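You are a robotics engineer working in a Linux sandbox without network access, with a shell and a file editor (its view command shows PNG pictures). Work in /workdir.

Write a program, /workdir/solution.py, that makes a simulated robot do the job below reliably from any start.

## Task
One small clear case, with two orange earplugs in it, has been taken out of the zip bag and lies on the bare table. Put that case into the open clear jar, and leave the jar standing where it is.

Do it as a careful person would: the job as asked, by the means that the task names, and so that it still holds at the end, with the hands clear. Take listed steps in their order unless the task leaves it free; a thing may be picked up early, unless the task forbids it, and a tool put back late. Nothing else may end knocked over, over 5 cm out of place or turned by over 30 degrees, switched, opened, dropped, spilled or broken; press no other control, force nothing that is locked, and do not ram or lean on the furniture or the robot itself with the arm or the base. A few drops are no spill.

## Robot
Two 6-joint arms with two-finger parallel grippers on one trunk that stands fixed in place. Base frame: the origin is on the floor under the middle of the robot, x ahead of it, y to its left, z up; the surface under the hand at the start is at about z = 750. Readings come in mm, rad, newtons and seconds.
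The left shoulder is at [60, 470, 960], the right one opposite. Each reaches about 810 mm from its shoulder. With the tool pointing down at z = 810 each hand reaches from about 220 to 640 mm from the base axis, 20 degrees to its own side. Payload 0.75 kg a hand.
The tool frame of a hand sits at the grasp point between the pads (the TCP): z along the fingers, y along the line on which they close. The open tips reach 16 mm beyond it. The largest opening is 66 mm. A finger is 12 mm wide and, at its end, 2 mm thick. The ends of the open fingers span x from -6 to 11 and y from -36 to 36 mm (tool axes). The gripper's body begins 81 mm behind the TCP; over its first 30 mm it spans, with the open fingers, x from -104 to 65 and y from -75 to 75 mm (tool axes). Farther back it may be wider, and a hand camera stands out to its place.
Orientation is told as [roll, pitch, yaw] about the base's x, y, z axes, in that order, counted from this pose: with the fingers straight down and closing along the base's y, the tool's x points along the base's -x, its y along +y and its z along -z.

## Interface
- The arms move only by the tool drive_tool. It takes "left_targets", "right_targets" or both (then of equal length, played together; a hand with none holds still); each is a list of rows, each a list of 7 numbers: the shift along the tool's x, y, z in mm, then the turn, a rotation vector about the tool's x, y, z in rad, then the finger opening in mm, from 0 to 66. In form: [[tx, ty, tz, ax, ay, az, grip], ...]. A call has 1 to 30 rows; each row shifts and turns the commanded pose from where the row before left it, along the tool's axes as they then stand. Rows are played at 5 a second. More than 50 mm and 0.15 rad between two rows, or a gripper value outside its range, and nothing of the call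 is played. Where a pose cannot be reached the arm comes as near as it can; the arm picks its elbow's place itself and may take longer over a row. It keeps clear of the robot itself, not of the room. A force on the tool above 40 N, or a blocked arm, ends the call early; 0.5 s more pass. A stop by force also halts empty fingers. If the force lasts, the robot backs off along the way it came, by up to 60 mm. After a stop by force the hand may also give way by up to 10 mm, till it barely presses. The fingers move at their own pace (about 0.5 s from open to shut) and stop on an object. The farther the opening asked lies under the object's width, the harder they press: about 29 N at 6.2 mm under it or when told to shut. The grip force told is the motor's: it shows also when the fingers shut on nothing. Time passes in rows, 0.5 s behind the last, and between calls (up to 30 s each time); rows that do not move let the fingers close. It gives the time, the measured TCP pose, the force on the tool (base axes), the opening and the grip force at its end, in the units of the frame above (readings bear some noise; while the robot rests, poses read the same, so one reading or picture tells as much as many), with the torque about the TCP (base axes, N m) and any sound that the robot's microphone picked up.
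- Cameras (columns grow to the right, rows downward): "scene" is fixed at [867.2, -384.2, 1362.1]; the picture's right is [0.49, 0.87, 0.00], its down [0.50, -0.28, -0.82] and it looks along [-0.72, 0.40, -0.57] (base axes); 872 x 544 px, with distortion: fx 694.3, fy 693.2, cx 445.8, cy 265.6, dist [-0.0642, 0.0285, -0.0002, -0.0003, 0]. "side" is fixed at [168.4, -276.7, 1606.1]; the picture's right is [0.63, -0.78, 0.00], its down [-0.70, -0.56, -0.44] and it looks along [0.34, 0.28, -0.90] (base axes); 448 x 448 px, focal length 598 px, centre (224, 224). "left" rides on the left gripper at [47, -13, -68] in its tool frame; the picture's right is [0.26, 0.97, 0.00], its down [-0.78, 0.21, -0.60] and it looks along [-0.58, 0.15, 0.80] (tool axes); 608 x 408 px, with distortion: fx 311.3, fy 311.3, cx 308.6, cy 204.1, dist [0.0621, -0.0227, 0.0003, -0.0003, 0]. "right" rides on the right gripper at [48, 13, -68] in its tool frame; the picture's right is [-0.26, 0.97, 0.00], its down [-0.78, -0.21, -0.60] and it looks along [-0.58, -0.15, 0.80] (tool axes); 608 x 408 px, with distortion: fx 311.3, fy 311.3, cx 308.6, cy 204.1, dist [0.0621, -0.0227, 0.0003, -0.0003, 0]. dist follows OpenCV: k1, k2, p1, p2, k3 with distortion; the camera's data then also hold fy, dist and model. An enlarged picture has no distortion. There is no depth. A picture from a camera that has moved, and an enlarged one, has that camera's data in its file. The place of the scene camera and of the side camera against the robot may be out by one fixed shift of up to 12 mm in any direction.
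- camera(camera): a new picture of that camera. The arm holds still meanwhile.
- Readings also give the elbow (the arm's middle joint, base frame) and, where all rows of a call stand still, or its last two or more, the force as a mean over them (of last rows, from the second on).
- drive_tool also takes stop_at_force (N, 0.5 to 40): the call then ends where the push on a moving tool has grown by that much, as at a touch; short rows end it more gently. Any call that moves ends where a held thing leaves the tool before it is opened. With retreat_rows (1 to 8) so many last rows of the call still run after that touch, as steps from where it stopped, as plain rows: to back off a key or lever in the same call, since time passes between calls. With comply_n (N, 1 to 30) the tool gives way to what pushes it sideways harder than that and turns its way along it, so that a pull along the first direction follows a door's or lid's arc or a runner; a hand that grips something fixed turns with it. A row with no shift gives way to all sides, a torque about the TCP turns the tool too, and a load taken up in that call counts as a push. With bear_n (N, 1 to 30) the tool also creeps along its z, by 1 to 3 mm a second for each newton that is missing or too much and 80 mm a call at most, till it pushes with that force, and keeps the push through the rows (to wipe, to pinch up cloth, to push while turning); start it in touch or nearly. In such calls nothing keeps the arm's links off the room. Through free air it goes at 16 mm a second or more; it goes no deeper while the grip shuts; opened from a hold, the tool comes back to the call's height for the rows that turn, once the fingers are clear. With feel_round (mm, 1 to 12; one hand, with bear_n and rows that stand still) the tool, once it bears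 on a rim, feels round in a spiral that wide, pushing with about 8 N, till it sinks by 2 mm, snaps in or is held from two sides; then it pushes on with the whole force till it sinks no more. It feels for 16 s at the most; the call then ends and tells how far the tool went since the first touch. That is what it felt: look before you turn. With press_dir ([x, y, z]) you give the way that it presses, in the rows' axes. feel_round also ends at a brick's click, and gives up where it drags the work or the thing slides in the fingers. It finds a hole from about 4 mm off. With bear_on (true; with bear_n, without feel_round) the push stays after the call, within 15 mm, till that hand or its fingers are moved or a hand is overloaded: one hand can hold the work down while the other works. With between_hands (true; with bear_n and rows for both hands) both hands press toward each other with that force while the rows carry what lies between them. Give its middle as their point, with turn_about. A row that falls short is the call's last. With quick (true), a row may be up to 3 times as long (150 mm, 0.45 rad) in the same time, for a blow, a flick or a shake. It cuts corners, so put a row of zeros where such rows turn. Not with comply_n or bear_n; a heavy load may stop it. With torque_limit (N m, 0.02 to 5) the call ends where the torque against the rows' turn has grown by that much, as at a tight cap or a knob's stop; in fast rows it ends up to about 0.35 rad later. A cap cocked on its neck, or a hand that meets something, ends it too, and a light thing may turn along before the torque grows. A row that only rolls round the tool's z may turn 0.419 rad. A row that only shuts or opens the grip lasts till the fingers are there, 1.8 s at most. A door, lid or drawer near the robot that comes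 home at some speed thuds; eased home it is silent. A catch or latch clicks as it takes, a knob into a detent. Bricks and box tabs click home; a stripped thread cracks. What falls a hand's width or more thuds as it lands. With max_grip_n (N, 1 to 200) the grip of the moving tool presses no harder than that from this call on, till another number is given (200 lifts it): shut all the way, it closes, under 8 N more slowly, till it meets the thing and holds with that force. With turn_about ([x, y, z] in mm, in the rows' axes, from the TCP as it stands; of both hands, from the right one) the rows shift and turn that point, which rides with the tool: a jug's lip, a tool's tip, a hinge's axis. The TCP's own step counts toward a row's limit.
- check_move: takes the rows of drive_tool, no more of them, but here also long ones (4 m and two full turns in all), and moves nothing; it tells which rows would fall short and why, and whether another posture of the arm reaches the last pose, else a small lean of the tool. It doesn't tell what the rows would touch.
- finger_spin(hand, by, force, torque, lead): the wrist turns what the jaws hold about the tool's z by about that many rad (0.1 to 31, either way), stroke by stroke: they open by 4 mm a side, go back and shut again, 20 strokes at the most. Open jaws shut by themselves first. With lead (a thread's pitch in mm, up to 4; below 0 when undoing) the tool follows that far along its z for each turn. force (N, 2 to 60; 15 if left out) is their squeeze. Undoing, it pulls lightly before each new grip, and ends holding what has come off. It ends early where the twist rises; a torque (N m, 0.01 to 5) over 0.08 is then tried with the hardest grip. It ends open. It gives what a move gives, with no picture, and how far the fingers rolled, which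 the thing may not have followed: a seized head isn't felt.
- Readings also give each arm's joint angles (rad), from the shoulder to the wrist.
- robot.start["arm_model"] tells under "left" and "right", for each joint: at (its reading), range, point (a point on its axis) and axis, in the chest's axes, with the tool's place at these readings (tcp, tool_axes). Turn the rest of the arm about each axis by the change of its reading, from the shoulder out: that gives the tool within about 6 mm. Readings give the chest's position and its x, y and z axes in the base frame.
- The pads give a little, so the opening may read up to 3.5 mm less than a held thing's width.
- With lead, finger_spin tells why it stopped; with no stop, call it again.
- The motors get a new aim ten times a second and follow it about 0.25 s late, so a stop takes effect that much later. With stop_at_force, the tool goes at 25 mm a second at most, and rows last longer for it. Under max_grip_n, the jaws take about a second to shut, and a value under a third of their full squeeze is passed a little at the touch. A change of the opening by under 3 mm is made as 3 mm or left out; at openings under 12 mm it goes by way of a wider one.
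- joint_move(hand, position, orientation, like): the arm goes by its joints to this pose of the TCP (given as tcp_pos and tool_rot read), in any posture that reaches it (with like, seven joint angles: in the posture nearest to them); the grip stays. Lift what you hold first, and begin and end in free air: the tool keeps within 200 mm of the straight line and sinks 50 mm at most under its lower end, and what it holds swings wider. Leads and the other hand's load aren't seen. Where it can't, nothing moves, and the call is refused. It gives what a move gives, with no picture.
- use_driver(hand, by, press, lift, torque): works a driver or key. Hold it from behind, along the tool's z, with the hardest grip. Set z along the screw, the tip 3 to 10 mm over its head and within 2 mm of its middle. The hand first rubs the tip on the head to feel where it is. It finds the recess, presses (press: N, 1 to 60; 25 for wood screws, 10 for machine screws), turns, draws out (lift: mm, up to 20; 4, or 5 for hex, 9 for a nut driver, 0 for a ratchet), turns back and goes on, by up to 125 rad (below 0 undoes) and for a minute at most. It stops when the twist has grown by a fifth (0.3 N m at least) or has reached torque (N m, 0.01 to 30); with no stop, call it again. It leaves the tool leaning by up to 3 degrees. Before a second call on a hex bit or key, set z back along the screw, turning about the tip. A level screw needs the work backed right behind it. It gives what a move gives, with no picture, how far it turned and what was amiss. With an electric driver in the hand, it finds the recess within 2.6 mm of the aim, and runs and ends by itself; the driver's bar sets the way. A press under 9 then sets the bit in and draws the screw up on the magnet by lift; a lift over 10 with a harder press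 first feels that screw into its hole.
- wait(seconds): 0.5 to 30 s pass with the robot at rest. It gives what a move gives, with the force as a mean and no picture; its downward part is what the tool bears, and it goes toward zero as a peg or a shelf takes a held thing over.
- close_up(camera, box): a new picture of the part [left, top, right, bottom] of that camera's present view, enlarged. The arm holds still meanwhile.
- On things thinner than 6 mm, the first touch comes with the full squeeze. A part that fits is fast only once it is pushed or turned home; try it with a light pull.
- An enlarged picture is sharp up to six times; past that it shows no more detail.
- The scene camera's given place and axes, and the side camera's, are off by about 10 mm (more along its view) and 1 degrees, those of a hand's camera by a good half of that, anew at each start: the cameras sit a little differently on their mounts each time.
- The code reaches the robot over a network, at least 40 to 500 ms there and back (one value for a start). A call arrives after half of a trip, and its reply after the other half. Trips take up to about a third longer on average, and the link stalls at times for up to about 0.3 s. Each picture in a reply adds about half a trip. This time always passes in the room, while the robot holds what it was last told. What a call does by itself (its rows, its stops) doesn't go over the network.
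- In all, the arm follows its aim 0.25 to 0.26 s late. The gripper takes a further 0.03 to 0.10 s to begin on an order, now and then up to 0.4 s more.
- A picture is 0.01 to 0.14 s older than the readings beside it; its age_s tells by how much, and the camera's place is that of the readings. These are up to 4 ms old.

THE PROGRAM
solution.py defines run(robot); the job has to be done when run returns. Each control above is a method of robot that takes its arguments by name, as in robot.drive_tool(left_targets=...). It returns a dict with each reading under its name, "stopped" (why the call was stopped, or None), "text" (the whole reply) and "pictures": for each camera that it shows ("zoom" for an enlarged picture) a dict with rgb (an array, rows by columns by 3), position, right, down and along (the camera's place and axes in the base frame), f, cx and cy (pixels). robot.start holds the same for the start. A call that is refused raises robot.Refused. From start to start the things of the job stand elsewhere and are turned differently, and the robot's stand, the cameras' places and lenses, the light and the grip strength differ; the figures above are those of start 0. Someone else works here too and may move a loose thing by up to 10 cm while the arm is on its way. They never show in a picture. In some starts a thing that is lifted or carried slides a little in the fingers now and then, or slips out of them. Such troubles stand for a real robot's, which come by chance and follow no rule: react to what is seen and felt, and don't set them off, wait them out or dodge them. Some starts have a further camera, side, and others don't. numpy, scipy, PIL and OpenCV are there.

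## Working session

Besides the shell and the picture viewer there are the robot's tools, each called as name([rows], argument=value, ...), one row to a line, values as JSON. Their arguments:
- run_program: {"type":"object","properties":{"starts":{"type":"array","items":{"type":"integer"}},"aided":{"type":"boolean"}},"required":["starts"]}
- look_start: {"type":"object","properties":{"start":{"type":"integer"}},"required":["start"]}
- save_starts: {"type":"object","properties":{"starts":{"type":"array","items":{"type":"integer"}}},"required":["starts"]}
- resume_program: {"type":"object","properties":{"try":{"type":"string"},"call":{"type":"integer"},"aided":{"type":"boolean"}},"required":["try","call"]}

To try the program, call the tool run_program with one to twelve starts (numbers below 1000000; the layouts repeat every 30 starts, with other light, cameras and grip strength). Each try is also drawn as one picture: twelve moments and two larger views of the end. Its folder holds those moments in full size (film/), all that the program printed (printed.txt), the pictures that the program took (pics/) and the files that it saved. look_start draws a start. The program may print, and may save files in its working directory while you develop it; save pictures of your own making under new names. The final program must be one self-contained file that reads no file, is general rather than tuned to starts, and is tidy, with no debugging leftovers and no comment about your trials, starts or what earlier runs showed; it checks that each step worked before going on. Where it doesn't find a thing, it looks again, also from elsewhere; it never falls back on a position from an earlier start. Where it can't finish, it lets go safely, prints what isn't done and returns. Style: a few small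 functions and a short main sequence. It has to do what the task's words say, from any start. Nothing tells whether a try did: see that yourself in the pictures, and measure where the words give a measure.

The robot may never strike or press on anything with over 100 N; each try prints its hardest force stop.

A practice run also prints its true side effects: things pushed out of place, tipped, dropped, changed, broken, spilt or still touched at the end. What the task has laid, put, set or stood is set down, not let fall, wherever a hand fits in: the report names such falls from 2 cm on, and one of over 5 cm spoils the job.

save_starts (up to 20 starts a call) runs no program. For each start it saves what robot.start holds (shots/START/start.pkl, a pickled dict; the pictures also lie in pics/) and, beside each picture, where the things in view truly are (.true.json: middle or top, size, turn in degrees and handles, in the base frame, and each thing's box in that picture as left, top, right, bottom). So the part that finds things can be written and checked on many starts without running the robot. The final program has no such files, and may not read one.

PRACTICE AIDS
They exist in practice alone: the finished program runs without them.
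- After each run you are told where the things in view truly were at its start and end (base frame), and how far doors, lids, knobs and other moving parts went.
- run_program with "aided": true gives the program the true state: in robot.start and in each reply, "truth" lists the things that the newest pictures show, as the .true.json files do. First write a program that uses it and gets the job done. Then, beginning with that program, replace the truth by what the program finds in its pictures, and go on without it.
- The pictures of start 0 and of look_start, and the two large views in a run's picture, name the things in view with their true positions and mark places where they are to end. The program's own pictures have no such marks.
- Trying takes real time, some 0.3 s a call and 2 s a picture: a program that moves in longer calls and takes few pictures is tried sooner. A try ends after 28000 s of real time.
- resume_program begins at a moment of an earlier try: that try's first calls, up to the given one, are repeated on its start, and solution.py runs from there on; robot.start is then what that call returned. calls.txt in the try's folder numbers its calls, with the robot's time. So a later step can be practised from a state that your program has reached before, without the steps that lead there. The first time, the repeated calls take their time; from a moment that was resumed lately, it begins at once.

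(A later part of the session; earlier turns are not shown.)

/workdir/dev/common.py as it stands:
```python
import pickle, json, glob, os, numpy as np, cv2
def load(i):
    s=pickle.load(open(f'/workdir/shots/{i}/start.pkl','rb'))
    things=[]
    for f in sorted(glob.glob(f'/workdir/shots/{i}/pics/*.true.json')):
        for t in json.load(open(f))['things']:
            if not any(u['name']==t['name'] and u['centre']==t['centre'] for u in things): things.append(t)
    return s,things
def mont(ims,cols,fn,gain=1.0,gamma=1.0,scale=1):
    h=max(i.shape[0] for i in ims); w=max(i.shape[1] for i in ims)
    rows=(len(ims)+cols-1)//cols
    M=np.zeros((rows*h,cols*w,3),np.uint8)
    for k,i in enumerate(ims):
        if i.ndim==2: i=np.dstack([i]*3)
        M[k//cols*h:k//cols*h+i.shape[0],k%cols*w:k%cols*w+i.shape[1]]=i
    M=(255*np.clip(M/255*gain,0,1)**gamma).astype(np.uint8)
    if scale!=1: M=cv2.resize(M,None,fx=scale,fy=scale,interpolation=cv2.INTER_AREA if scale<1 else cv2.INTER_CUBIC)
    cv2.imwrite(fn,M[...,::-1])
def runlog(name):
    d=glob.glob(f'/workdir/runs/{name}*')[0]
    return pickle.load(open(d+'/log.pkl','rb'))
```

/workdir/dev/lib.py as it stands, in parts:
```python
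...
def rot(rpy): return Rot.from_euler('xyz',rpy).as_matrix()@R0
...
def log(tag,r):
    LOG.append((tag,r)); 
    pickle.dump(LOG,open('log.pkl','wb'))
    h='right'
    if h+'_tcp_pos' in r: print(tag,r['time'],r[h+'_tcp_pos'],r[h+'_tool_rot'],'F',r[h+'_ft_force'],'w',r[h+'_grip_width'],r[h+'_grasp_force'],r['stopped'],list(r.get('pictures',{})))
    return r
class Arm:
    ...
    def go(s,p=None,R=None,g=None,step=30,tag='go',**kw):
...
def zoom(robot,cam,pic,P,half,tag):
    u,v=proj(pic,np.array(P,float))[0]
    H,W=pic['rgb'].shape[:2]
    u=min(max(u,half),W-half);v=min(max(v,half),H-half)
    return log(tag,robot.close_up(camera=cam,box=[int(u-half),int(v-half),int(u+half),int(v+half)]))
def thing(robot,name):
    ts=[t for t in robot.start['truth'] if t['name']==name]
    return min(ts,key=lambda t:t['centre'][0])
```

View /workdir/dev/m.png

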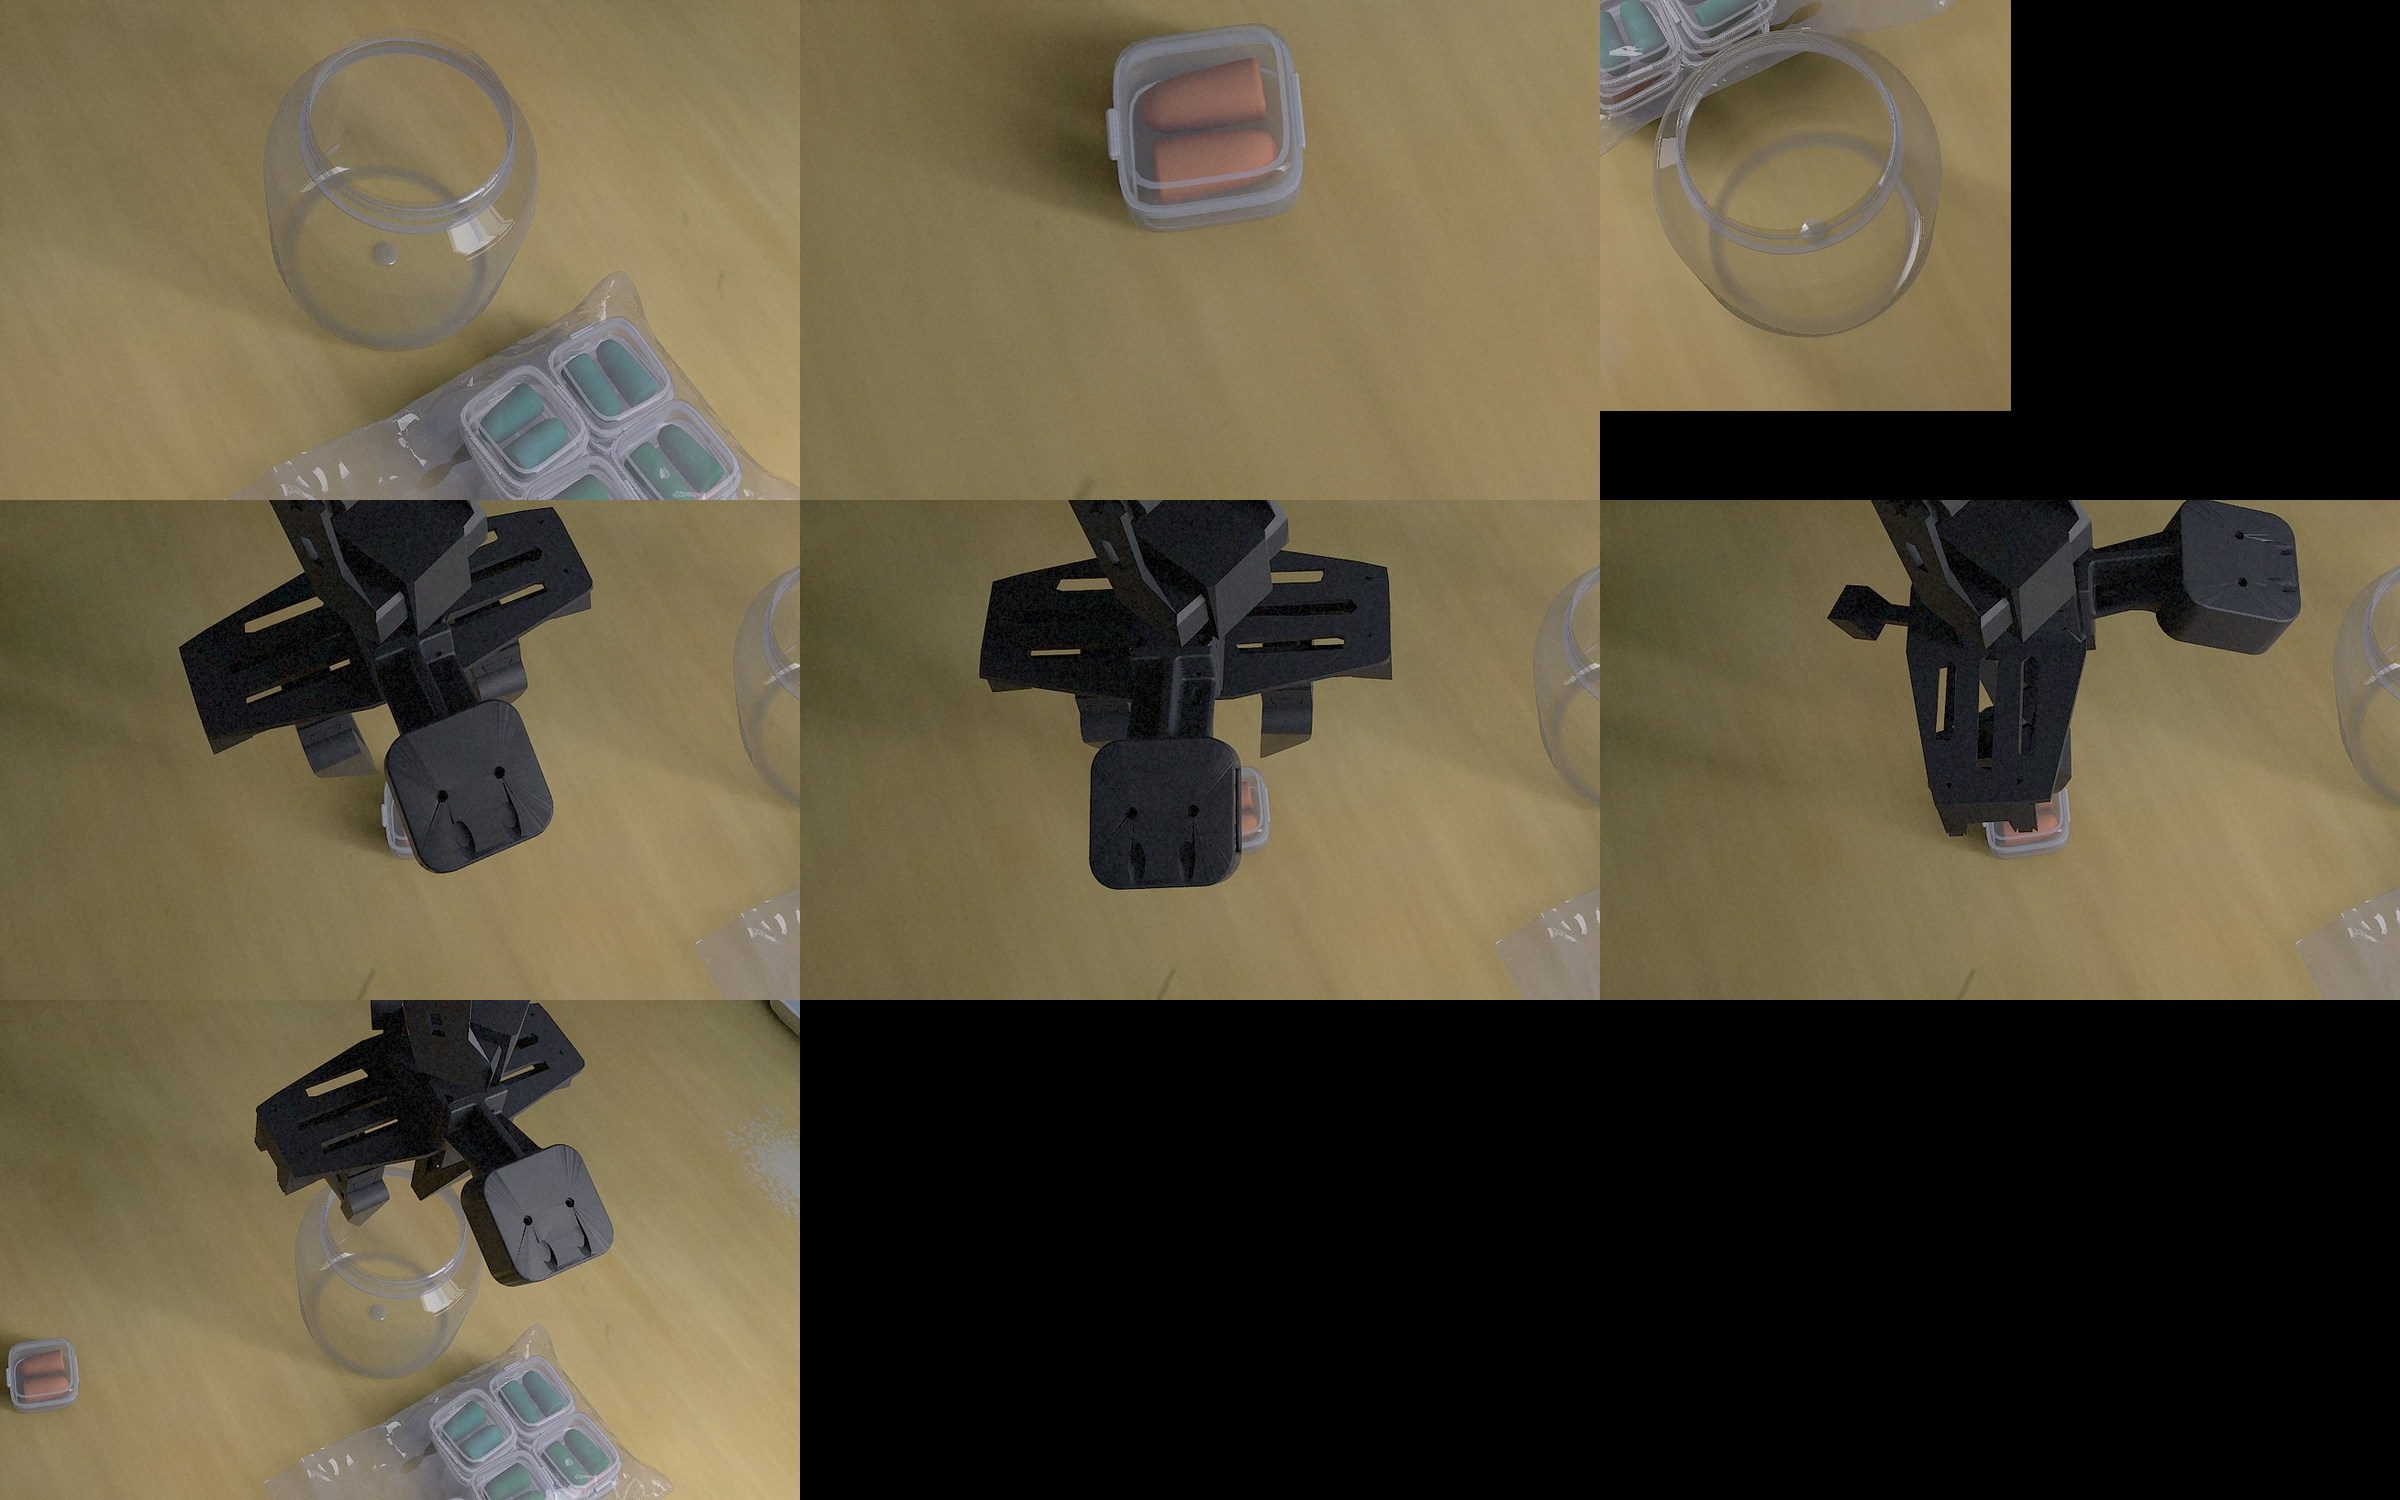

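```bash
cd /workdir; cat dev/lib.py > solution.py; cat >> solution.py <<'E'
def run(robot):
    log('start',robot.start)
    sc=robot.start['pictures']['scene']
    a=Arm(robot,'right')
    def w(t=1.0):
        print('   wait',end=' ');log('wait',robot.wait(seconds=t))
    a.go([430,-280,930],rot([0,0,0]),g=35); w(); w()
    a.go([430,-280,885]); w(); w()
    a.go([430,-280,930]); w(); w()
    a.go([430,-280,885],step=8); w(); w()
    a.go([430,-280,930],step=8); w(); w()
    a.go([430,-280,920],step=2); w()
    a.go([430,-280,910],step=2); w()
    a.go([435,-280,910],step=2); w()
    a.go([440,-280,910],step=2); w()
    a.go([440,-275,910],step=2); w()
    a.go([440,-270,910],step=2); w()
    a.go([440,-272,910],step=2); w()
    a.go([440,-274,910],step=2); w()
    a.go([505,-98,930],step=30); w(); w()
    a.go([505,-98,900],step=30); w(); w()
    a.go([505,-98,930],step=30); w(); w()
    a.go([505,-98,900],step=5); w(); w()
    a.go([505,-98,930],step=5); w(); w()
    log('cam',robot.camera(camera='right'))
    # profile views
    P=np.array([480,-230,930.])
    v=P-sc['position'];v/=np.linalg.norm(v)
    z=np.array([0,0,-1.]);z=z-v*(z@v);z/=np.linalg.norm(z)
    x=v;y=np.cross(z,x)
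    R=np.stack([x,y,z],1)
    a.go(P,R); w()
    zoom(robot,'scene',sc,P-R[:,2]*35,80,'prof')
    a.go(P,R,g=0); w()
    zoom(robot,'scene',sc,P-R[:,2]*35,80,'prof')
    log('cam',robot.camera(camera='right'))
    R2=R@Rot.from_rotvec([0,0,np.pi/2]).as_matrix()
    a.go(P,R2,g=35); w()
    zoom(robot,'scene',sc,P-R[:,2]*35,80,'prof')
    log('cam',robot.camera(camera='right'))
E
```

```text
(no output)
```

run_program(starts=[3], aided=true)

```text
start 3: the program ran to its end; ended at 85 s after 58 calls; force stops 0; side effects: none; picture: runs/004_start3/film.png
truly, at the start (base frame, mm): earplug case middle [459.0, -280.0, 755.0], turned -18.0 degrees; knobbed jar middle [505.0, -98.0, 800.0], turned -160.0 degrees; jar lid middle [350.0, 60.0, 772.0], turned 180.0 degrees; case lid middle [594.0, -63.0, 784.0], turned to -0.0 degrees (shut 0.0, open 170.0); earplug middle [593.0, -56.0, 775.0], turned -177.0 degrees; case lid middle [453.0, 292.0, 769.0], turned to -0.0 degrees (shut 0.0, open 170.0); earplug middle [595.0, -70.0, 775.0], turned 3.0 degrees; earplug case middle [594.0, -63.0, 773.0], turned -90.0 degrees; case lid middle [594.0, -59.0, 766.0], turned to -0.0 degrees (shut 0.0, open 170.0); earplug middle [586.0, -61.0, 758.0], turned -81.0 degrees; case lid middle [596.0, -100.0, 784.0], turned to -0.0 degrees (shut 0.0, open 170.0); spare case middle [453.0, 292.0, 759.0], turned -96.0 degrees; earplug middle [589.0, -102.0, 775.0], turned -80.0 degrees; case lid middle [505.0, 285.0, 769.0], turned to -0.0 degrees (shut 0.0, open 170.0); earplug case middle [594.0, -60.0, 756.0], turned -174.0 degrees; earplug middle [600.0, -58.0, 758.0], turned 99.0 degrees
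truly, at the end (base frame, mm): earplug case middle [459.0, -280.0, 755.0], turned -18.0 degrees; knobbed jar middle [505.0, -98.0, 800.0], turned -160.0 degrees; case lid middle [459.0, -280.0, 765.0], turned to -0.0 degrees (shut 0.0, open 170.0); earplug middle [466.0, -282.0, 757.0], turned 75.0 degrees; earplug middle [452.0, -279.0, 757.0], turned -105.0 degrees; case lid middle [596.0, -100.0, 784.0], turned to -0.0 degrees (shut 0.0, open 170.0); earplug middle [589.0, -102.0, 775.0], turned -80.0 degrees; earplug case middle [596.0, -100.0, 773.0], turned -172.0 degrees; earplug middle [602.0, -99.0, 775.0], turned 101.0 degrees; zip bag of cases middle [616.0, -117.0, 765.0]; case lid middle [595.0, -96.0, 766.0], turned to -0.0 degrees (shut 0.0, open 170.0); earplug middle [596.0, -103.0, 758.0], turned 3.0 degrees; case lid middle [633.0, -135.0, 766.0], turned to -0.0 degrees (shut 0.0, open 170.0); earplug middle [626.0, -136.0, 758.0], turned -85.0 degrees; case lid middle [632.0, -100.0, 783.0], turned to -0.0 degrees (shut 0.0, open 170.0); earplug case middle [596.0, -96.0, 755.0], turned -90.0 degrees
truly, parts that move: case lid turns from 0 (shut) to 170 (open) degrees: -0 at the start, -0 to -0 on the way, -0 at the end; case lid turns from 0 (shut) to 170 (open) degrees: -0 at the start, -0 to -0 on the way, -0 at the end; case lid turns from 0 (shut) to 170 (open) degrees: -0 at the start, -0 to -0 on the way, -0 at the end; case lid turns from 0 (shut) to 170 (open) degrees: -0 at the start, -0 to -0 on the way, -0 at the end; case lid turns from 0 (shut) to 170 (open) degrees: -0 at the start, -0 to -0 on the way, -0 at the end; case lid turns from 0 (shut) to 170 (open) degrees: -0 at the start, -0 to -0 on the way, -0 at the end; case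 lid turns from 0 (shut) to 170 (open) degrees: -0 at the start, -0 to -0 on the way, -0 at the end; case lid turns from 0 (shut) to 170 (open) degrees: -0 at the start, -0 to -0 on the way, -0 at the end
, -3.1, -0.2] w 35.1 0.1 None []
cmd [ 440. -274.  910.] go 46.4 [440.7, -271.9, 911.1] [0.003, 0.002, 0.002] F [-0.8, 0.8, 0.9] w 35.1 0.0 None []
   wait wait 48.1 [440.6, -272.1, 910.9] [0.003, 0.002, 0.002] F [-2.0, -0.3, 1.5] w 35.1 0.1 None []
cmd [505. -98. 930.] go 50.3 [507.4, -98.5, 935.3] [0.009, -0.005, 0.004] F [-10.3, -8.5, -0.1] w 35.1 0.0 None []
   wait wait 51.9 [506.7, -99.1, 931.6] [0.002, 0.004, 0.004] F [-7.1, -6.5, 1.2] w 35.1 0.0 None []
   wait wait 53.6 [506.7, -99.0, 931.6] [0.002, 0.002, 0.004] F [-6.3, -4.9, 1.4] w 35.1 0.0 None []
cmd [505. -98. 900.] go 54.5 [505.2, -99.9, 877.5] [-0.026, 0.038, 0.002] F [28.1, 22.2, -1.3] w 35.1 0.0 None []
   wait wait 56.1 [505.0, -100.0, 878.8] [-0.024, 0.035, 0.002] F [26.6, 22.1, -0.2] w 35.1 0.1 None []
   wait wait 57.8 [504.9, -99.9, 879.2] [-0.024, 0.035, 0.003] F [24.0, 19.8, -0.2] w 35.1 0.0 None []
cmd [505. -98. 930.] go 58.7 [506.1, -98.6, 932.5] [0.002, 0.004, 0.003] F [-6.9, -6.0, 1.3] w 35.1 0.0 None []
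   wait wait 60.4 [506.2, -98.4, 932.6] [0.002, 0.002, 0.003] F [-5.8, -4.5, 1.4] w 35.1 0.1 None []
   wait wait 62.0 [506.2, -98.3, 932.6] [0.002, 0.002, 0.003] F [-4.5, -3.8, 1.9] w 35.1 0.2 None []
cmd [505. -98. 900.] go 63.9 [504.0, -99.9, 878.1] [-0.025, 0.035, 0.002] F [29.7, 23.1, 0.2] w 35.1 0.0 None []
   wait wait 65.5 [504.0, -99.9, 878.4] [-0.025, 0.035, 0.002] F [27.2, 22.7, 0.2] w 35.1 0.0 None []
   wait wait 67.2 [504.0, -100.3, 878.9] [-0.025, 0.035, 0.002] F [25.0, 20.8, -0.2] w 35.1 0.1 None []
cmd [505. -98. 930.] go 69.0 [506.1, -98.3, 931.5] [0.002, 0.002, 0.004] F [-7.0, -7.2, 0.9] w 35.1 0.0 None []
   wait wait 70.7 [506.1, -98.2, 931.4] [0.002, 0.004, 0.004] F [-6.6, -6.0, 0.9] w 35.1 0.1 None []
   wait wait 72.3 [506.1, -98.1, 931.4] [0.002, 0.002, 0.004] F [-6.6, -4.6, 0.6] w 35.1 0.0 None []
cmd [ 480. -230.  930.] go 75.1 [481.3, -229.2, 917.8] [-0.03, -0.997, -0.344] F [10.3, 11.1, -6.7] w 35.1 0.0 None []
   wait wait 76.8 [481.3, -229.6, 918.4] [-0.033, -1.002, -0.337] F [10.7, 10.0, -7.0] w 35.1 0.0 None []
cmd [ 480. -230.  930.] go 78.1 [480.8, -229.6, 918.7] [-0.037, -1.003, -0.335] F [7.8, 5.6, -6.0] w 0.0 25.7 None []
   wait wait 79.7 [480.7, -229.6, 919.1] [-0.037, -1.003, -0.335] F [5.6, 5.8, -5.7] w 0.0 25.6 None []
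cmd [ 480. -230.  930.] go 82.8 [480.2, -230.5, 919.5] [0.923, -0.478, -1.62] F [3.2, 5.6, -6.8] w 35.1 0.1 None []
   wait wait 84.5 [480.2, -230.4, 919.8] [0.923, -0.477, -1.62] F [4.7, 6.8, -6.2] w 35.1 0.0 None []
```

```bash
cd /workdir; ls runs; cat runs/*4_start3/printed.txt
```

```text
003_start3
004_start3
start 0.0 [319.1, -271.0, 1138.2] [-0.007, 0.007, 0.002] F [-0.7, 0.8, -0.3] w 65.9 0.0 None ['scene', 'right', 'left', 'side']
cmd [ 430. -280.  930.] go 2.2 [430.9, -280.2, 934.6] [0.006, -0.005, 0.002] F [1.1, 2.1, 6.4] w 35.1 0.1 None []
   wait wait 3.9 [431.4, -280.6, 933.1] [0.006, -0.005, 0.002] F [0.0, -0.1, 5.4] w 35.1 0.1 None []
   wait wait 5.5 [431.3, -280.8, 932.7] [0.006, -0.003, 0.002] F [-0.9, -0.5, 4.5] w 35.1 0.1 None []
cmd [ 430. -280.  885.] go 6.6 [432.0, -280.4, 890.4] [0.007, -0.005, 0.002] F [1.9, 0.8, 6.0] w 35.1 0.1 None []
   wait wait 8.2 [432.0, -280.4, 889.0] [0.005, -0.005, 0.002] F [0.8, 0.4, 6.0] w 35.1 0.1 None []
   wait wait 9.9 [431.7, -280.5, 888.5] [0.005, -0.003, 0.002] F [0.0, 0.6, 5.0] w 35.1 0.0 None []
cmd [ 430. -280.  930.] go 11.0 [427.7, -280.9, 915.4] [-0.012, 0.031, 0.004] F [-0.2, 0.5, -8.2] w 35.1 0.1 None []
   wait wait 12.6 [427.6, -280.5, 916.2] [-0.012, 0.031, 0.004] F [1.1, 0.1, -9.2] w 35.1 0.0 None []
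   wait wait 14.3 [428.0, -280.3, 916.9] [-0.01, 0.029, 0.005] F [1.6, 0.6, -7.0] w 35.1 0.0 None []
cmd [ 430. -280.  885.] go 16.1 [432.0, -278.7, 889.6] [0.007, -0.005, 0.003] F [1.5, 2.4, 5.7] w 35.1 0.1 None []
   wait wait 17.8 [431.9, -278.8, 889.0] [0.007, -0.005, 0.003] F [0.1, 1.5, 6.3] w 35.1 0.0 None []
   wait wait 19.4 [431.7, -278.8, 888.6] [0.007, -0.004, 0.003] F [0.4, 0.5, 5.7] w 35.1 0.1 None []
cmd [ 430. -280.  930.] go 21.3 [427.8, -280.3, 915.9] [-0.012, 0.033, 0.003] F [0.3, -0.2, -8.1] w 35.1 0.0 None []
   wait wait 23.0 [428.5, -280.1, 917.1] [-0.011, 0.031, 0.003] F [1.7, 0.1, -8.3] w 35.1 0.0 None []
   wait wait 24.6 [428.5, -279.8, 917.8] [-0.011, 0.03, 0.004] F [2.7, 0.7, -7.8] w 35.1 0.1 None []
cmd [ 430. -280.  920.] go 26.3 [431.0, -278.7, 916.2] [-0.002, 0.014, 0.003] F [10.3, 4.7, 1.8] w 35.1 0.1 None []
   wait wait 28.1 [430.8, -278.8, 916.1] [-0.002, 0.014, 0.003] F [5.7, 3.8, 0.9] w 35.1 0.0 None []
cmd [ 430. -280.  910.] go 29.7 [430.6, -278.6, 911.1] [0.002, 0.005, 0.004] F [6.3, 3.0, 4.6] w 35.1 0.0 None []
   wait wait 31.4 [430.4, -278.8, 910.8] [0.002, 0.005, 0.004] F [4.5, 2.3, 4.1] w 35.1 0.0 None []
cmd [ 435. -280.  910.] go 32.6 [433.4, -279.2, 911.7] [0.005, 0.0, 0.002] F [-13.7, -6.9, -1.1] w 35.1 0.2 None []
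   wait wait 34.3 [433.8, -279.1, 911.9] [0.005, 0.0, 0.002] F [-12.7, -5.5, -1.9] w 35.1 0.1 None []
cmd [ 440. -280.  910.] go 35.6 [438.0, -279.3, 911.2] [0.005, 0.0, 0.002] F [-15.2, -6.8, -2.6] w 35.1 0.1 None []
   wait wait 37.2 [438.3, -279.3, 911.3] [0.005, 0.0, 0.002] F [-13.1, -6.1, -1.9] w 35.1 0.2 None []
cmd [ 440. -275.  910.] go 38.5 [439.7, -276.3, 911.4] [0.003, 0.002, 0.003] F [-13.1, -7.3, -2.5] w 35.1 0.2 None []
   wait wait 40.1 [439.9, -275.9, 911.5] [0.003, 0.002, 0.003] F [-11.7, -7.1, -2.0] w 35.1 0.0 None []
cmd [ 440. -270.  910.] go 41.4 [439.5, -270.9, 910.7] [0.003, 0.003, 0.004] F [-13.3, -7.5, -0.1] w 35.1 0.0 None []
   wait wait 43.0 [439.8, -270.6, 910.9] [0.003, 0.002, 0.004] F [-10.8, -6.6, 0.0] w 35.1 0.1 None []
cmd [ 440. -272.  910.] go 43.9 [439.9, -270.5, 910.9] [0.003, 0.002, 0.004] F [-11.2, -5.6, -1.3] w 35.1 0.2 None []
   wait wait 45.6 [440.0, -270.5, 911.2] [0.003, 0.002, 0.004] F [-6.8, -3.1, -0.2] w 35.1 0.1 None []
cmd [ 440. -274.  910.] go 46.4 [440.7, -271.9, 911.1] [0.003, 0.002, 0.002] F [-0.8, 0.8, 0.9] w 35.1 0.0 None []
   wait wait 48.1 [440.6, -272.1, 910.9] [0.003, 0.002, 0.002] F [-2.0, -0.3, 1.5] w 35.1 0.1 None []
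cmd [505. -98. 930.] go 50.3 [507.4, -98.5, 935.3] [0.009, -0.005, 0.004] F [-10.3, -8.5, -0.1] w 35.1 0.0 None []
   wait wait 51.9 [506.7, -99.1, 931.6] [0.002, 0.004, 0.004] F [-7.1, -6.5, 1.2] w 35.1 0.0 None []
   wait wait 53.6 [506.7, -99.0, 931.6] [0.002, 0.002, 0.004] F [-6.3, -4.9, 1.4] w 35.1 0.0 None []
cmd [505. -98. 900.] go 54.5 [505.2, -99.9, 877.5] [-0.026, 0.038, 0.002] F [28.1, 22.2, -1.3] w 35.1 0.0 None []
   wait wait 56.1 [505.0, -100.0, 878.8] [-0.024, 0.035, 0.002] F [26.6, 22.1, -0.2] w 35.1 0.1 None []
   wait wait 57.8 [504.9, -99.9, 879.2] [-0.024, 0.035, 0.003] F [24.0, 19.8, -0.2] w 35.1 0.0 None []
cmd [505. -98. 930.] go 58.7 [506.1, -98.6, 932.5] [0.002, 0.004, 0.003] F [-6.9, -6.0, 1.3] w 35.1 0.0 None []
   wait wait 60.4 [506.2, -98.4, 932.6] [0.002, 0.002, 0.003] F [-5.8, -4.5, 1.4] w 35.1 0.1 None []
   wait wait 62.0 [506.2, -98.3, 932.6] [0.002, 0.002, 0.003] F [-4.5, -3.8, 1.9] w 35.1 0.2 None []
cmd [505. -98. 900.] go 63.9 [504.0, -99.9, 878.1] [-0.025, 0.035, 0.002] F [29.7, 23.1, 0.2] w 35.1 0.0 None []
   wait wait 65.5 [504.0, -99.9, 878.4] [-0.025, 0.035, 0.002] F [27.2, 22.7, 0.2] w 35.1 0.0 None []
   wait wait 67.2 [504.0, -100.3, 878.9] [-0.025, 0.035, 0.002] F [25.0, 20.8, -0.2] w 35.1 0.1 None []
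cmd [505. -98. 930.] go 69.0 [506.1, -98.3, 931.5] [0.002, 0.002, 0.004] F [-7.0, -7.2, 0.9] w 35.1 0.0 None []
   wait wait 70.7 [506.1, -98.2, 931.4] [0.002, 0.004, 0.004] F [-6.6, -6.0, 0.9] w 35.1 0.1 None []
   wait wait 72.3 [506.1, -98.1, 931.4] [0.002, 0.002, 0.004] F [-6.6, -4.6, 0.6] w 35.1 0.0 None []
cmd [ 480. -230.  930.] go 75.1 [481.3, -229.2, 917.8] [-0.03, -0.997, -0.344] F [10.3, 11.1, -6.7] w 35.1 0.0 None []
   wait wait 76.8 [481.3, -229.6, 918.4] [-0.033, -1.002, -0.337] F [10.7, 10.0, -7.0] w 35.1 0.0 None []
cmd [ 480. -230.  930.] go 78.1 [480.8, -229.6, 918.7] [-0.037, -1.003, -0.335] F [7.8, 5.6, -6.0] w 0.0 25.7 None []
   wait wait 79.7 [480.7, -229.6, 919.1] [-0.037, -1.003, -0.335] F [5.6, 5.8, -5.7] w 0.0 25.6 None []
cmd [ 480. -230.  930.] go 82.8 [480.2, -230.5, 919.5] [0.923, -0.478, -1.62] F [3.2, 5.6, -6.8] w 35.1 0.1 None []
   wait wait 84.5 [480.2, -230.4, 919.8] [0.923, -0.477, -1.62] F [4.7, 6.8, -6.2] w 35.1 0.0 None []
```

```bash
cd /workdir/dev; python3 -c "
from common import *
L=runlog('004')
ims=[r['pictures']['zoom']['rgb'] for t,r in L if 'zoom' in r.get('pictures',{})]
ims+=[r['pictures']['right']['rgb'] for t,r in L if t=='cam']
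for t,r in L:
    if t=='prof': p=r['pictures']['zoom']; print(p['f'],np.linalg.norm(p['position']-[480,-230,930]))
mont(ims,2,'m.png',1.3,0.6)
"
```

```text
2192.5 656.6397033381395
2192.5 656.6397033381395
2192.5 656.6397033381395
```

View /workdir/dev/m.png

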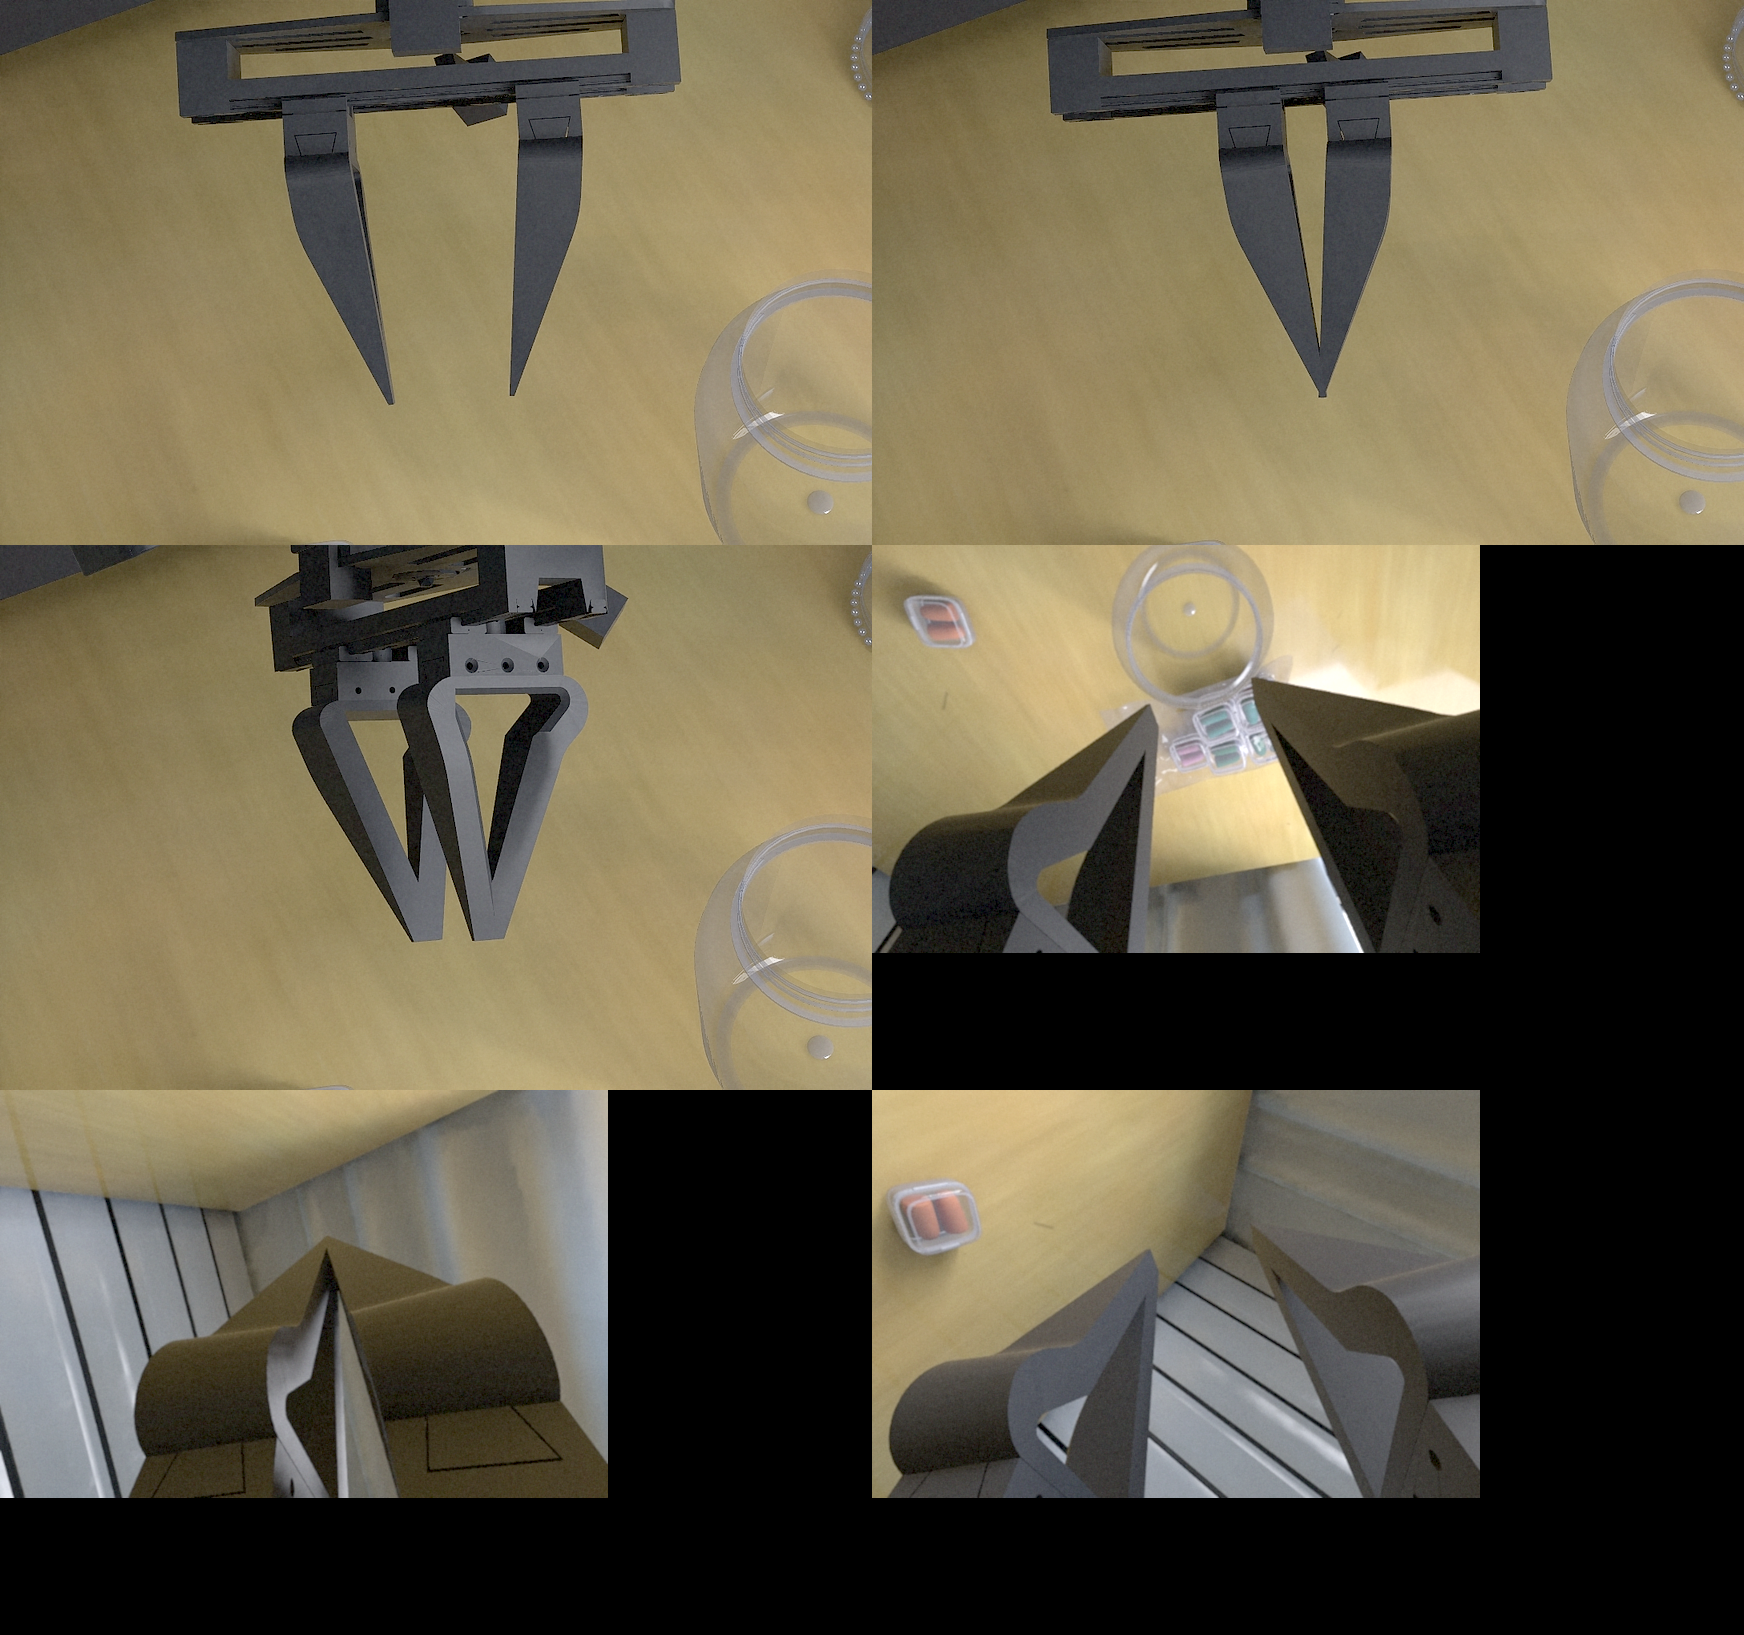

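```bash
cd /workdir/dev; cat > kin.py <<'E'
import numpy as np
from scipy.spatial.transform import Rotation as Rot
R0=np.diag([-1.,1.,-1.])
def rot(rpy): return Rot.from_euler('xyz',rpy).as_matrix()@R0
class Kin:
    def __init__(s,start,h):
        m=start['arm_model'][h]; s.at=np.array(m['at']); s.pt=np.array(m['point'])+start['chest position']; s.ax=np.array(m['axis'])
        s.tcp=np.array(m['tcp'])+start['chest position']; s.R=Rot.from_matrix(np.array(m['tool_axes']).T).as_matrix(); s.range=np.array(m['range'])
    def fk(s,q,jac=False):
        R=np.eye(3);t=np.zeros(3);A=[];P=[]
        for i in range(7):
            A.append(R@s.ax[i]);P.append(R@s.pt[i]+t)
            Ri=Rot.from_rotvec(s.ax[i]*(q[i]-s.at[i])).as_matrix()
            t=R@(s.pt[i]-Ri@s.pt[i])+t;R=R@Ri
        p=R@s.tcp+t
        if jac: return p,R@s.R,np.vstack([np.cross(A,p-np.array(P)).T,np.array(A).T*200])
        return p,R@s.R
    def ik(s,p,R,q):
        q=np.array(q,float)
        for _ in range(60):
            pp,RR,J=s.fk(q,True)
            e=np.r_[p-pp,200*Rot.from_matrix(R@RR.T).as_rotvec()]
            if np.linalg.norm(e)<1e-3: break
            d=np.linalg.solve(J.T@J+np.eye(7)*1,J.T@e); q+=d*min(1,0.3/np.abs(d).max())
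        return q,np.linalg.norm(e)
E
python3 -c "
from common import *
from kin import *
import re
np.set_printoptions(precision=3,suppress=True,linewidth=200)
L=runlog('004')
K=Kin(L[0][1],'right')
cmds=[l for l in open('/workdir/runs/004_start3/printed.txt') if l.startswith('cmd')]
k=-1
for t,r in L:
    if t not in('go','wait'): continue
    if t=='go': k+=1
    c=np.array([float(x) for x in re.search(r'\[(.*?)\]',cmds[k]).group(1).split()])
    q=np.array(r['right_joint angles']); p,R=K.fk(q)
    qc,e=K.ik(c,R0,q)
    if t=='go': print(t,c,'fkerr',p-r['right_tcp_pos'],'qc',qc,'q-qc',q-qc)
"
```

```text
go [ 430. -280.  930.] fkerr [ 0.081 -0.322 -0.056] qc [0.474 0.261 0.    1.667 0.    1.215 0.473] q-qc [-0.003 -0.008  0.    -0.005  0.003  0.005 -0.007]
go [ 430. -280.  885.] fkerr [ 0.487 -0.327 -0.211] qc [0.474 0.321 0.    1.739 0.    1.082 0.473] q-qc [-0.005 -0.007  0.    -0.008  0.003  0.007 -0.007]
go [ 430. -280.  930.] fkerr [-0.142 -0.02   0.026] qc [0.474 0.261 0.    1.667 0.    1.215 0.473] q-qc [-0.001  0.03   0.     0.007  0.005 -0.004 -0.007]
go [ 430. -280.  885.] fkerr [ 0.216  0.109 -0.278] qc [0.474 0.321 0.    1.739 0.    1.082 0.473] q-qc [-0.001 -0.003  0.    -0.011  0.005  0.007 -0.005]
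go [ 430. -280.  930.] fkerr [ 0.367 -0.307  0.077] qc [0.474 0.261 0.    1.667 0.    1.215 0.473] q-qc [-0.001  0.032  0.     0.002  0.005  0.    -0.005]
go [ 430. -280.  920.] fkerr [-0.2    0.37   0.105] qc [0.474 0.273 0.    1.685 0.    1.185 0.473] q-qc [ 0.001  0.017  0.    -0.013  0.005  0.009 -0.005]
go [ 430. -280.  910.] fkerr [ 0.183  0.249 -0.061] qc [0.474 0.285 0.    1.702 0.    1.155 0.473] q-qc [ 0.001  0.005  0.    -0.011  0.005  0.009 -0.005]
go [ 435. -280.  910.] fkerr [-0.476  0.066  0.296] qc [0.469 0.299 0.    1.681 0.    1.162 0.468] q-qc [ 0.002 -0.008  0.     0.005  0.005  0.002 -0.002]
go [ 440. -280.  910.] fkerr [ 0.148 -0.496  0.145] qc [0.464 0.312 0.    1.661 0.    1.169 0.463] q-qc [ 0.    -0.007  0.     0.006  0.005 -0.    -0.002]
go [ 440. -275.  910.] fkerr [ 0.365 -0.149  0.547] qc [0.474 0.319 0.    1.65  0.    1.173 0.473] q-qc [-0.005 -0.005  0.     0.001  0.005  0.003 -0.01 ]
go [ 440. -270.  910.] fkerr [-0.214  0.3   -0.107] qc [0.484 0.326 0.    1.639 0.    1.177 0.484] q-qc [-0.002 -0.003  0.     0.003  0.005  0.001 -0.009]
go [ 440. -272.  910.] fkerr [-0.335  0.046 -0.03 ] qc [0.48  0.323 0.    1.644 0.    1.175 0.479] q-qc [ 0.002 -0.     0.    -0.003  0.005  0.003 -0.004]
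go [ 440. -274.  910.] fkerr [-0.224 -0.012 -0.534] qc [0.476 0.32  0.    1.648 0.    1.174 0.475] q-qc [ 0.002  0.005  0.    -0.009  0.005  0.006 -0.002]
go [505. -98. 930.] fkerr [ 0.406 -0.503 -0.436] qc [0.696 1.021 0.    0.335 0.001 1.786 0.696] q-qc [-0.005  0.026  0.    -0.068  0.002  0.033 -0.008]
go [505. -98. 900.] fkerr [-0.25   0.058 -0.486] qc [0.696 0.965 0.    0.545 0.001 1.632 0.695] q-qc [-0.003  0.072  0.    -0.062  0.002  0.037 -0.006]
go [505. -98. 930.] fkerr [ 0.17  -0.169 -0.258] qc [0.696 1.021 0.    0.335 0.001 1.786 0.696] q-qc [-0.003  0.04   0.    -0.087  0.002  0.048 -0.007]
go [505. -98. 900.] fkerr [ 0.555 -0.269  0.444] qc [0.696 0.965 0.    0.545 0.001 1.632 0.695] q-qc [-0.003  0.054  0.    -0.032  0.002  0.019 -0.004]
go [505. -98. 930.] fkerr [-0.541  0.45   0.454] qc [0.696 1.021 0.    0.335 0.001 1.786 0.696] q-qc [-0.001  0.038  0.    -0.082  0.002  0.045 -0.007]
go [ 480. -230.  930.] fkerr [ 0.438 -0.17  -0.034] qc [0.519 0.481 0.    1.32  0.    1.341 0.518] q-qc [ 0.331 -0.09   0.     0.539 -1.269 -0.365  1.515]
go [ 480. -230.  930.] fkerr [0.309 0.275 0.371] qc [0.519 0.481 0.    1.32  0.    1.341 0.518] q-qc [ 0.334 -0.092  0.     0.542 -1.276 -0.36   1.519]
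go [ 480. -230.  930.] fkerr [ 0.106 -0.243 -0.004] qc [0.519 0.481 0.    1.32  0.    1.341 0.518] q-qc [ 0.334 -0.095  0.     0.546 -1.276 -0.357  2.54 ]
```

```bash
cd /workdir; cat dev/lib.py > solution.py; cat >> solution.py <<'E'
def near(r,name,P):
    ts=[t for t in r['truth'] if t['name']==name]
    return min(ts,key=lambda t:np.linalg.norm(np.array(t['centre'])-P))
def run(robot):
    log('start',robot.start)
    c=thing(robot,'earplug case');j=thing(robot,'knobbed jar')
    C=np.array(c['centre']);J=np.array(j['centre'])
    a=Arm(robot,'right')
    def cam(): return log('cam',robot.camera(camera='right'))
    yaw=np.radians((c['yaw']+90+90)%180-90)
    print('yaw',np.degrees(yaw))
    R=rot([0,0,yaw])
    a.go([C[0],C[1],880],R); cam()
    a.go([C[0],C[1],820],R,g=55); cam()
    a.go([C[0],C[1],795],R,step=8); cam()
    a.go([C[0],C[1],772],R,step=5); cam()
    a.go(g=0,max_grip_n=15); r=cam()
    print(near(r,'earplug case',C))
    a.go([C[0],C[1],920],R); r=cam()
    print(near(r,'earplug case',[C[0],C[1],900]))
    az=np.arctan2(J[1]+470,J[0]-60)
    R=Rot.from_rotvec([0,0,az]).as_matrix()@rot([0,-0.25,0])
    T=np.array([J[0],J[1],920.])
    a.go(T-R[:,2]*10,R); r=cam()
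    t=near(r,'earplug case',T);print(t)
    T[2]=890
    a.go(T-R[:,2]*10,R,step=8); r=cam()
    t=near(r,'earplug case',T);print(t)
    T[:2]+=J[:2]-t['centre'][:2]
    T[2]+=858-t['centre'][2]
    a.go(T-R[:,2]*10,R,step=5); r=cam()
    t=near(r,'earplug case',T);print(t)
    T[:2]+=J[:2]-t['centre'][:2]
    T[2]+=835-t['centre'][2]
    a.go(T-R[:,2]*10,R,step=5); r=cam()
    t=near(r,'earplug case',T);print(t)
    zoom(robot,'scene',robot.start['pictures']['scene'],[J[0],J[1],830],90,'z')
    r=a.go(g=41); print(r['text']); r=cam()
    T[2]=930
    a.go(T-R[:,2]*10,R,step=10); r=cam()
    t=near(r,'earplug case',J);print(t)
E
```

```text
(no output)
```

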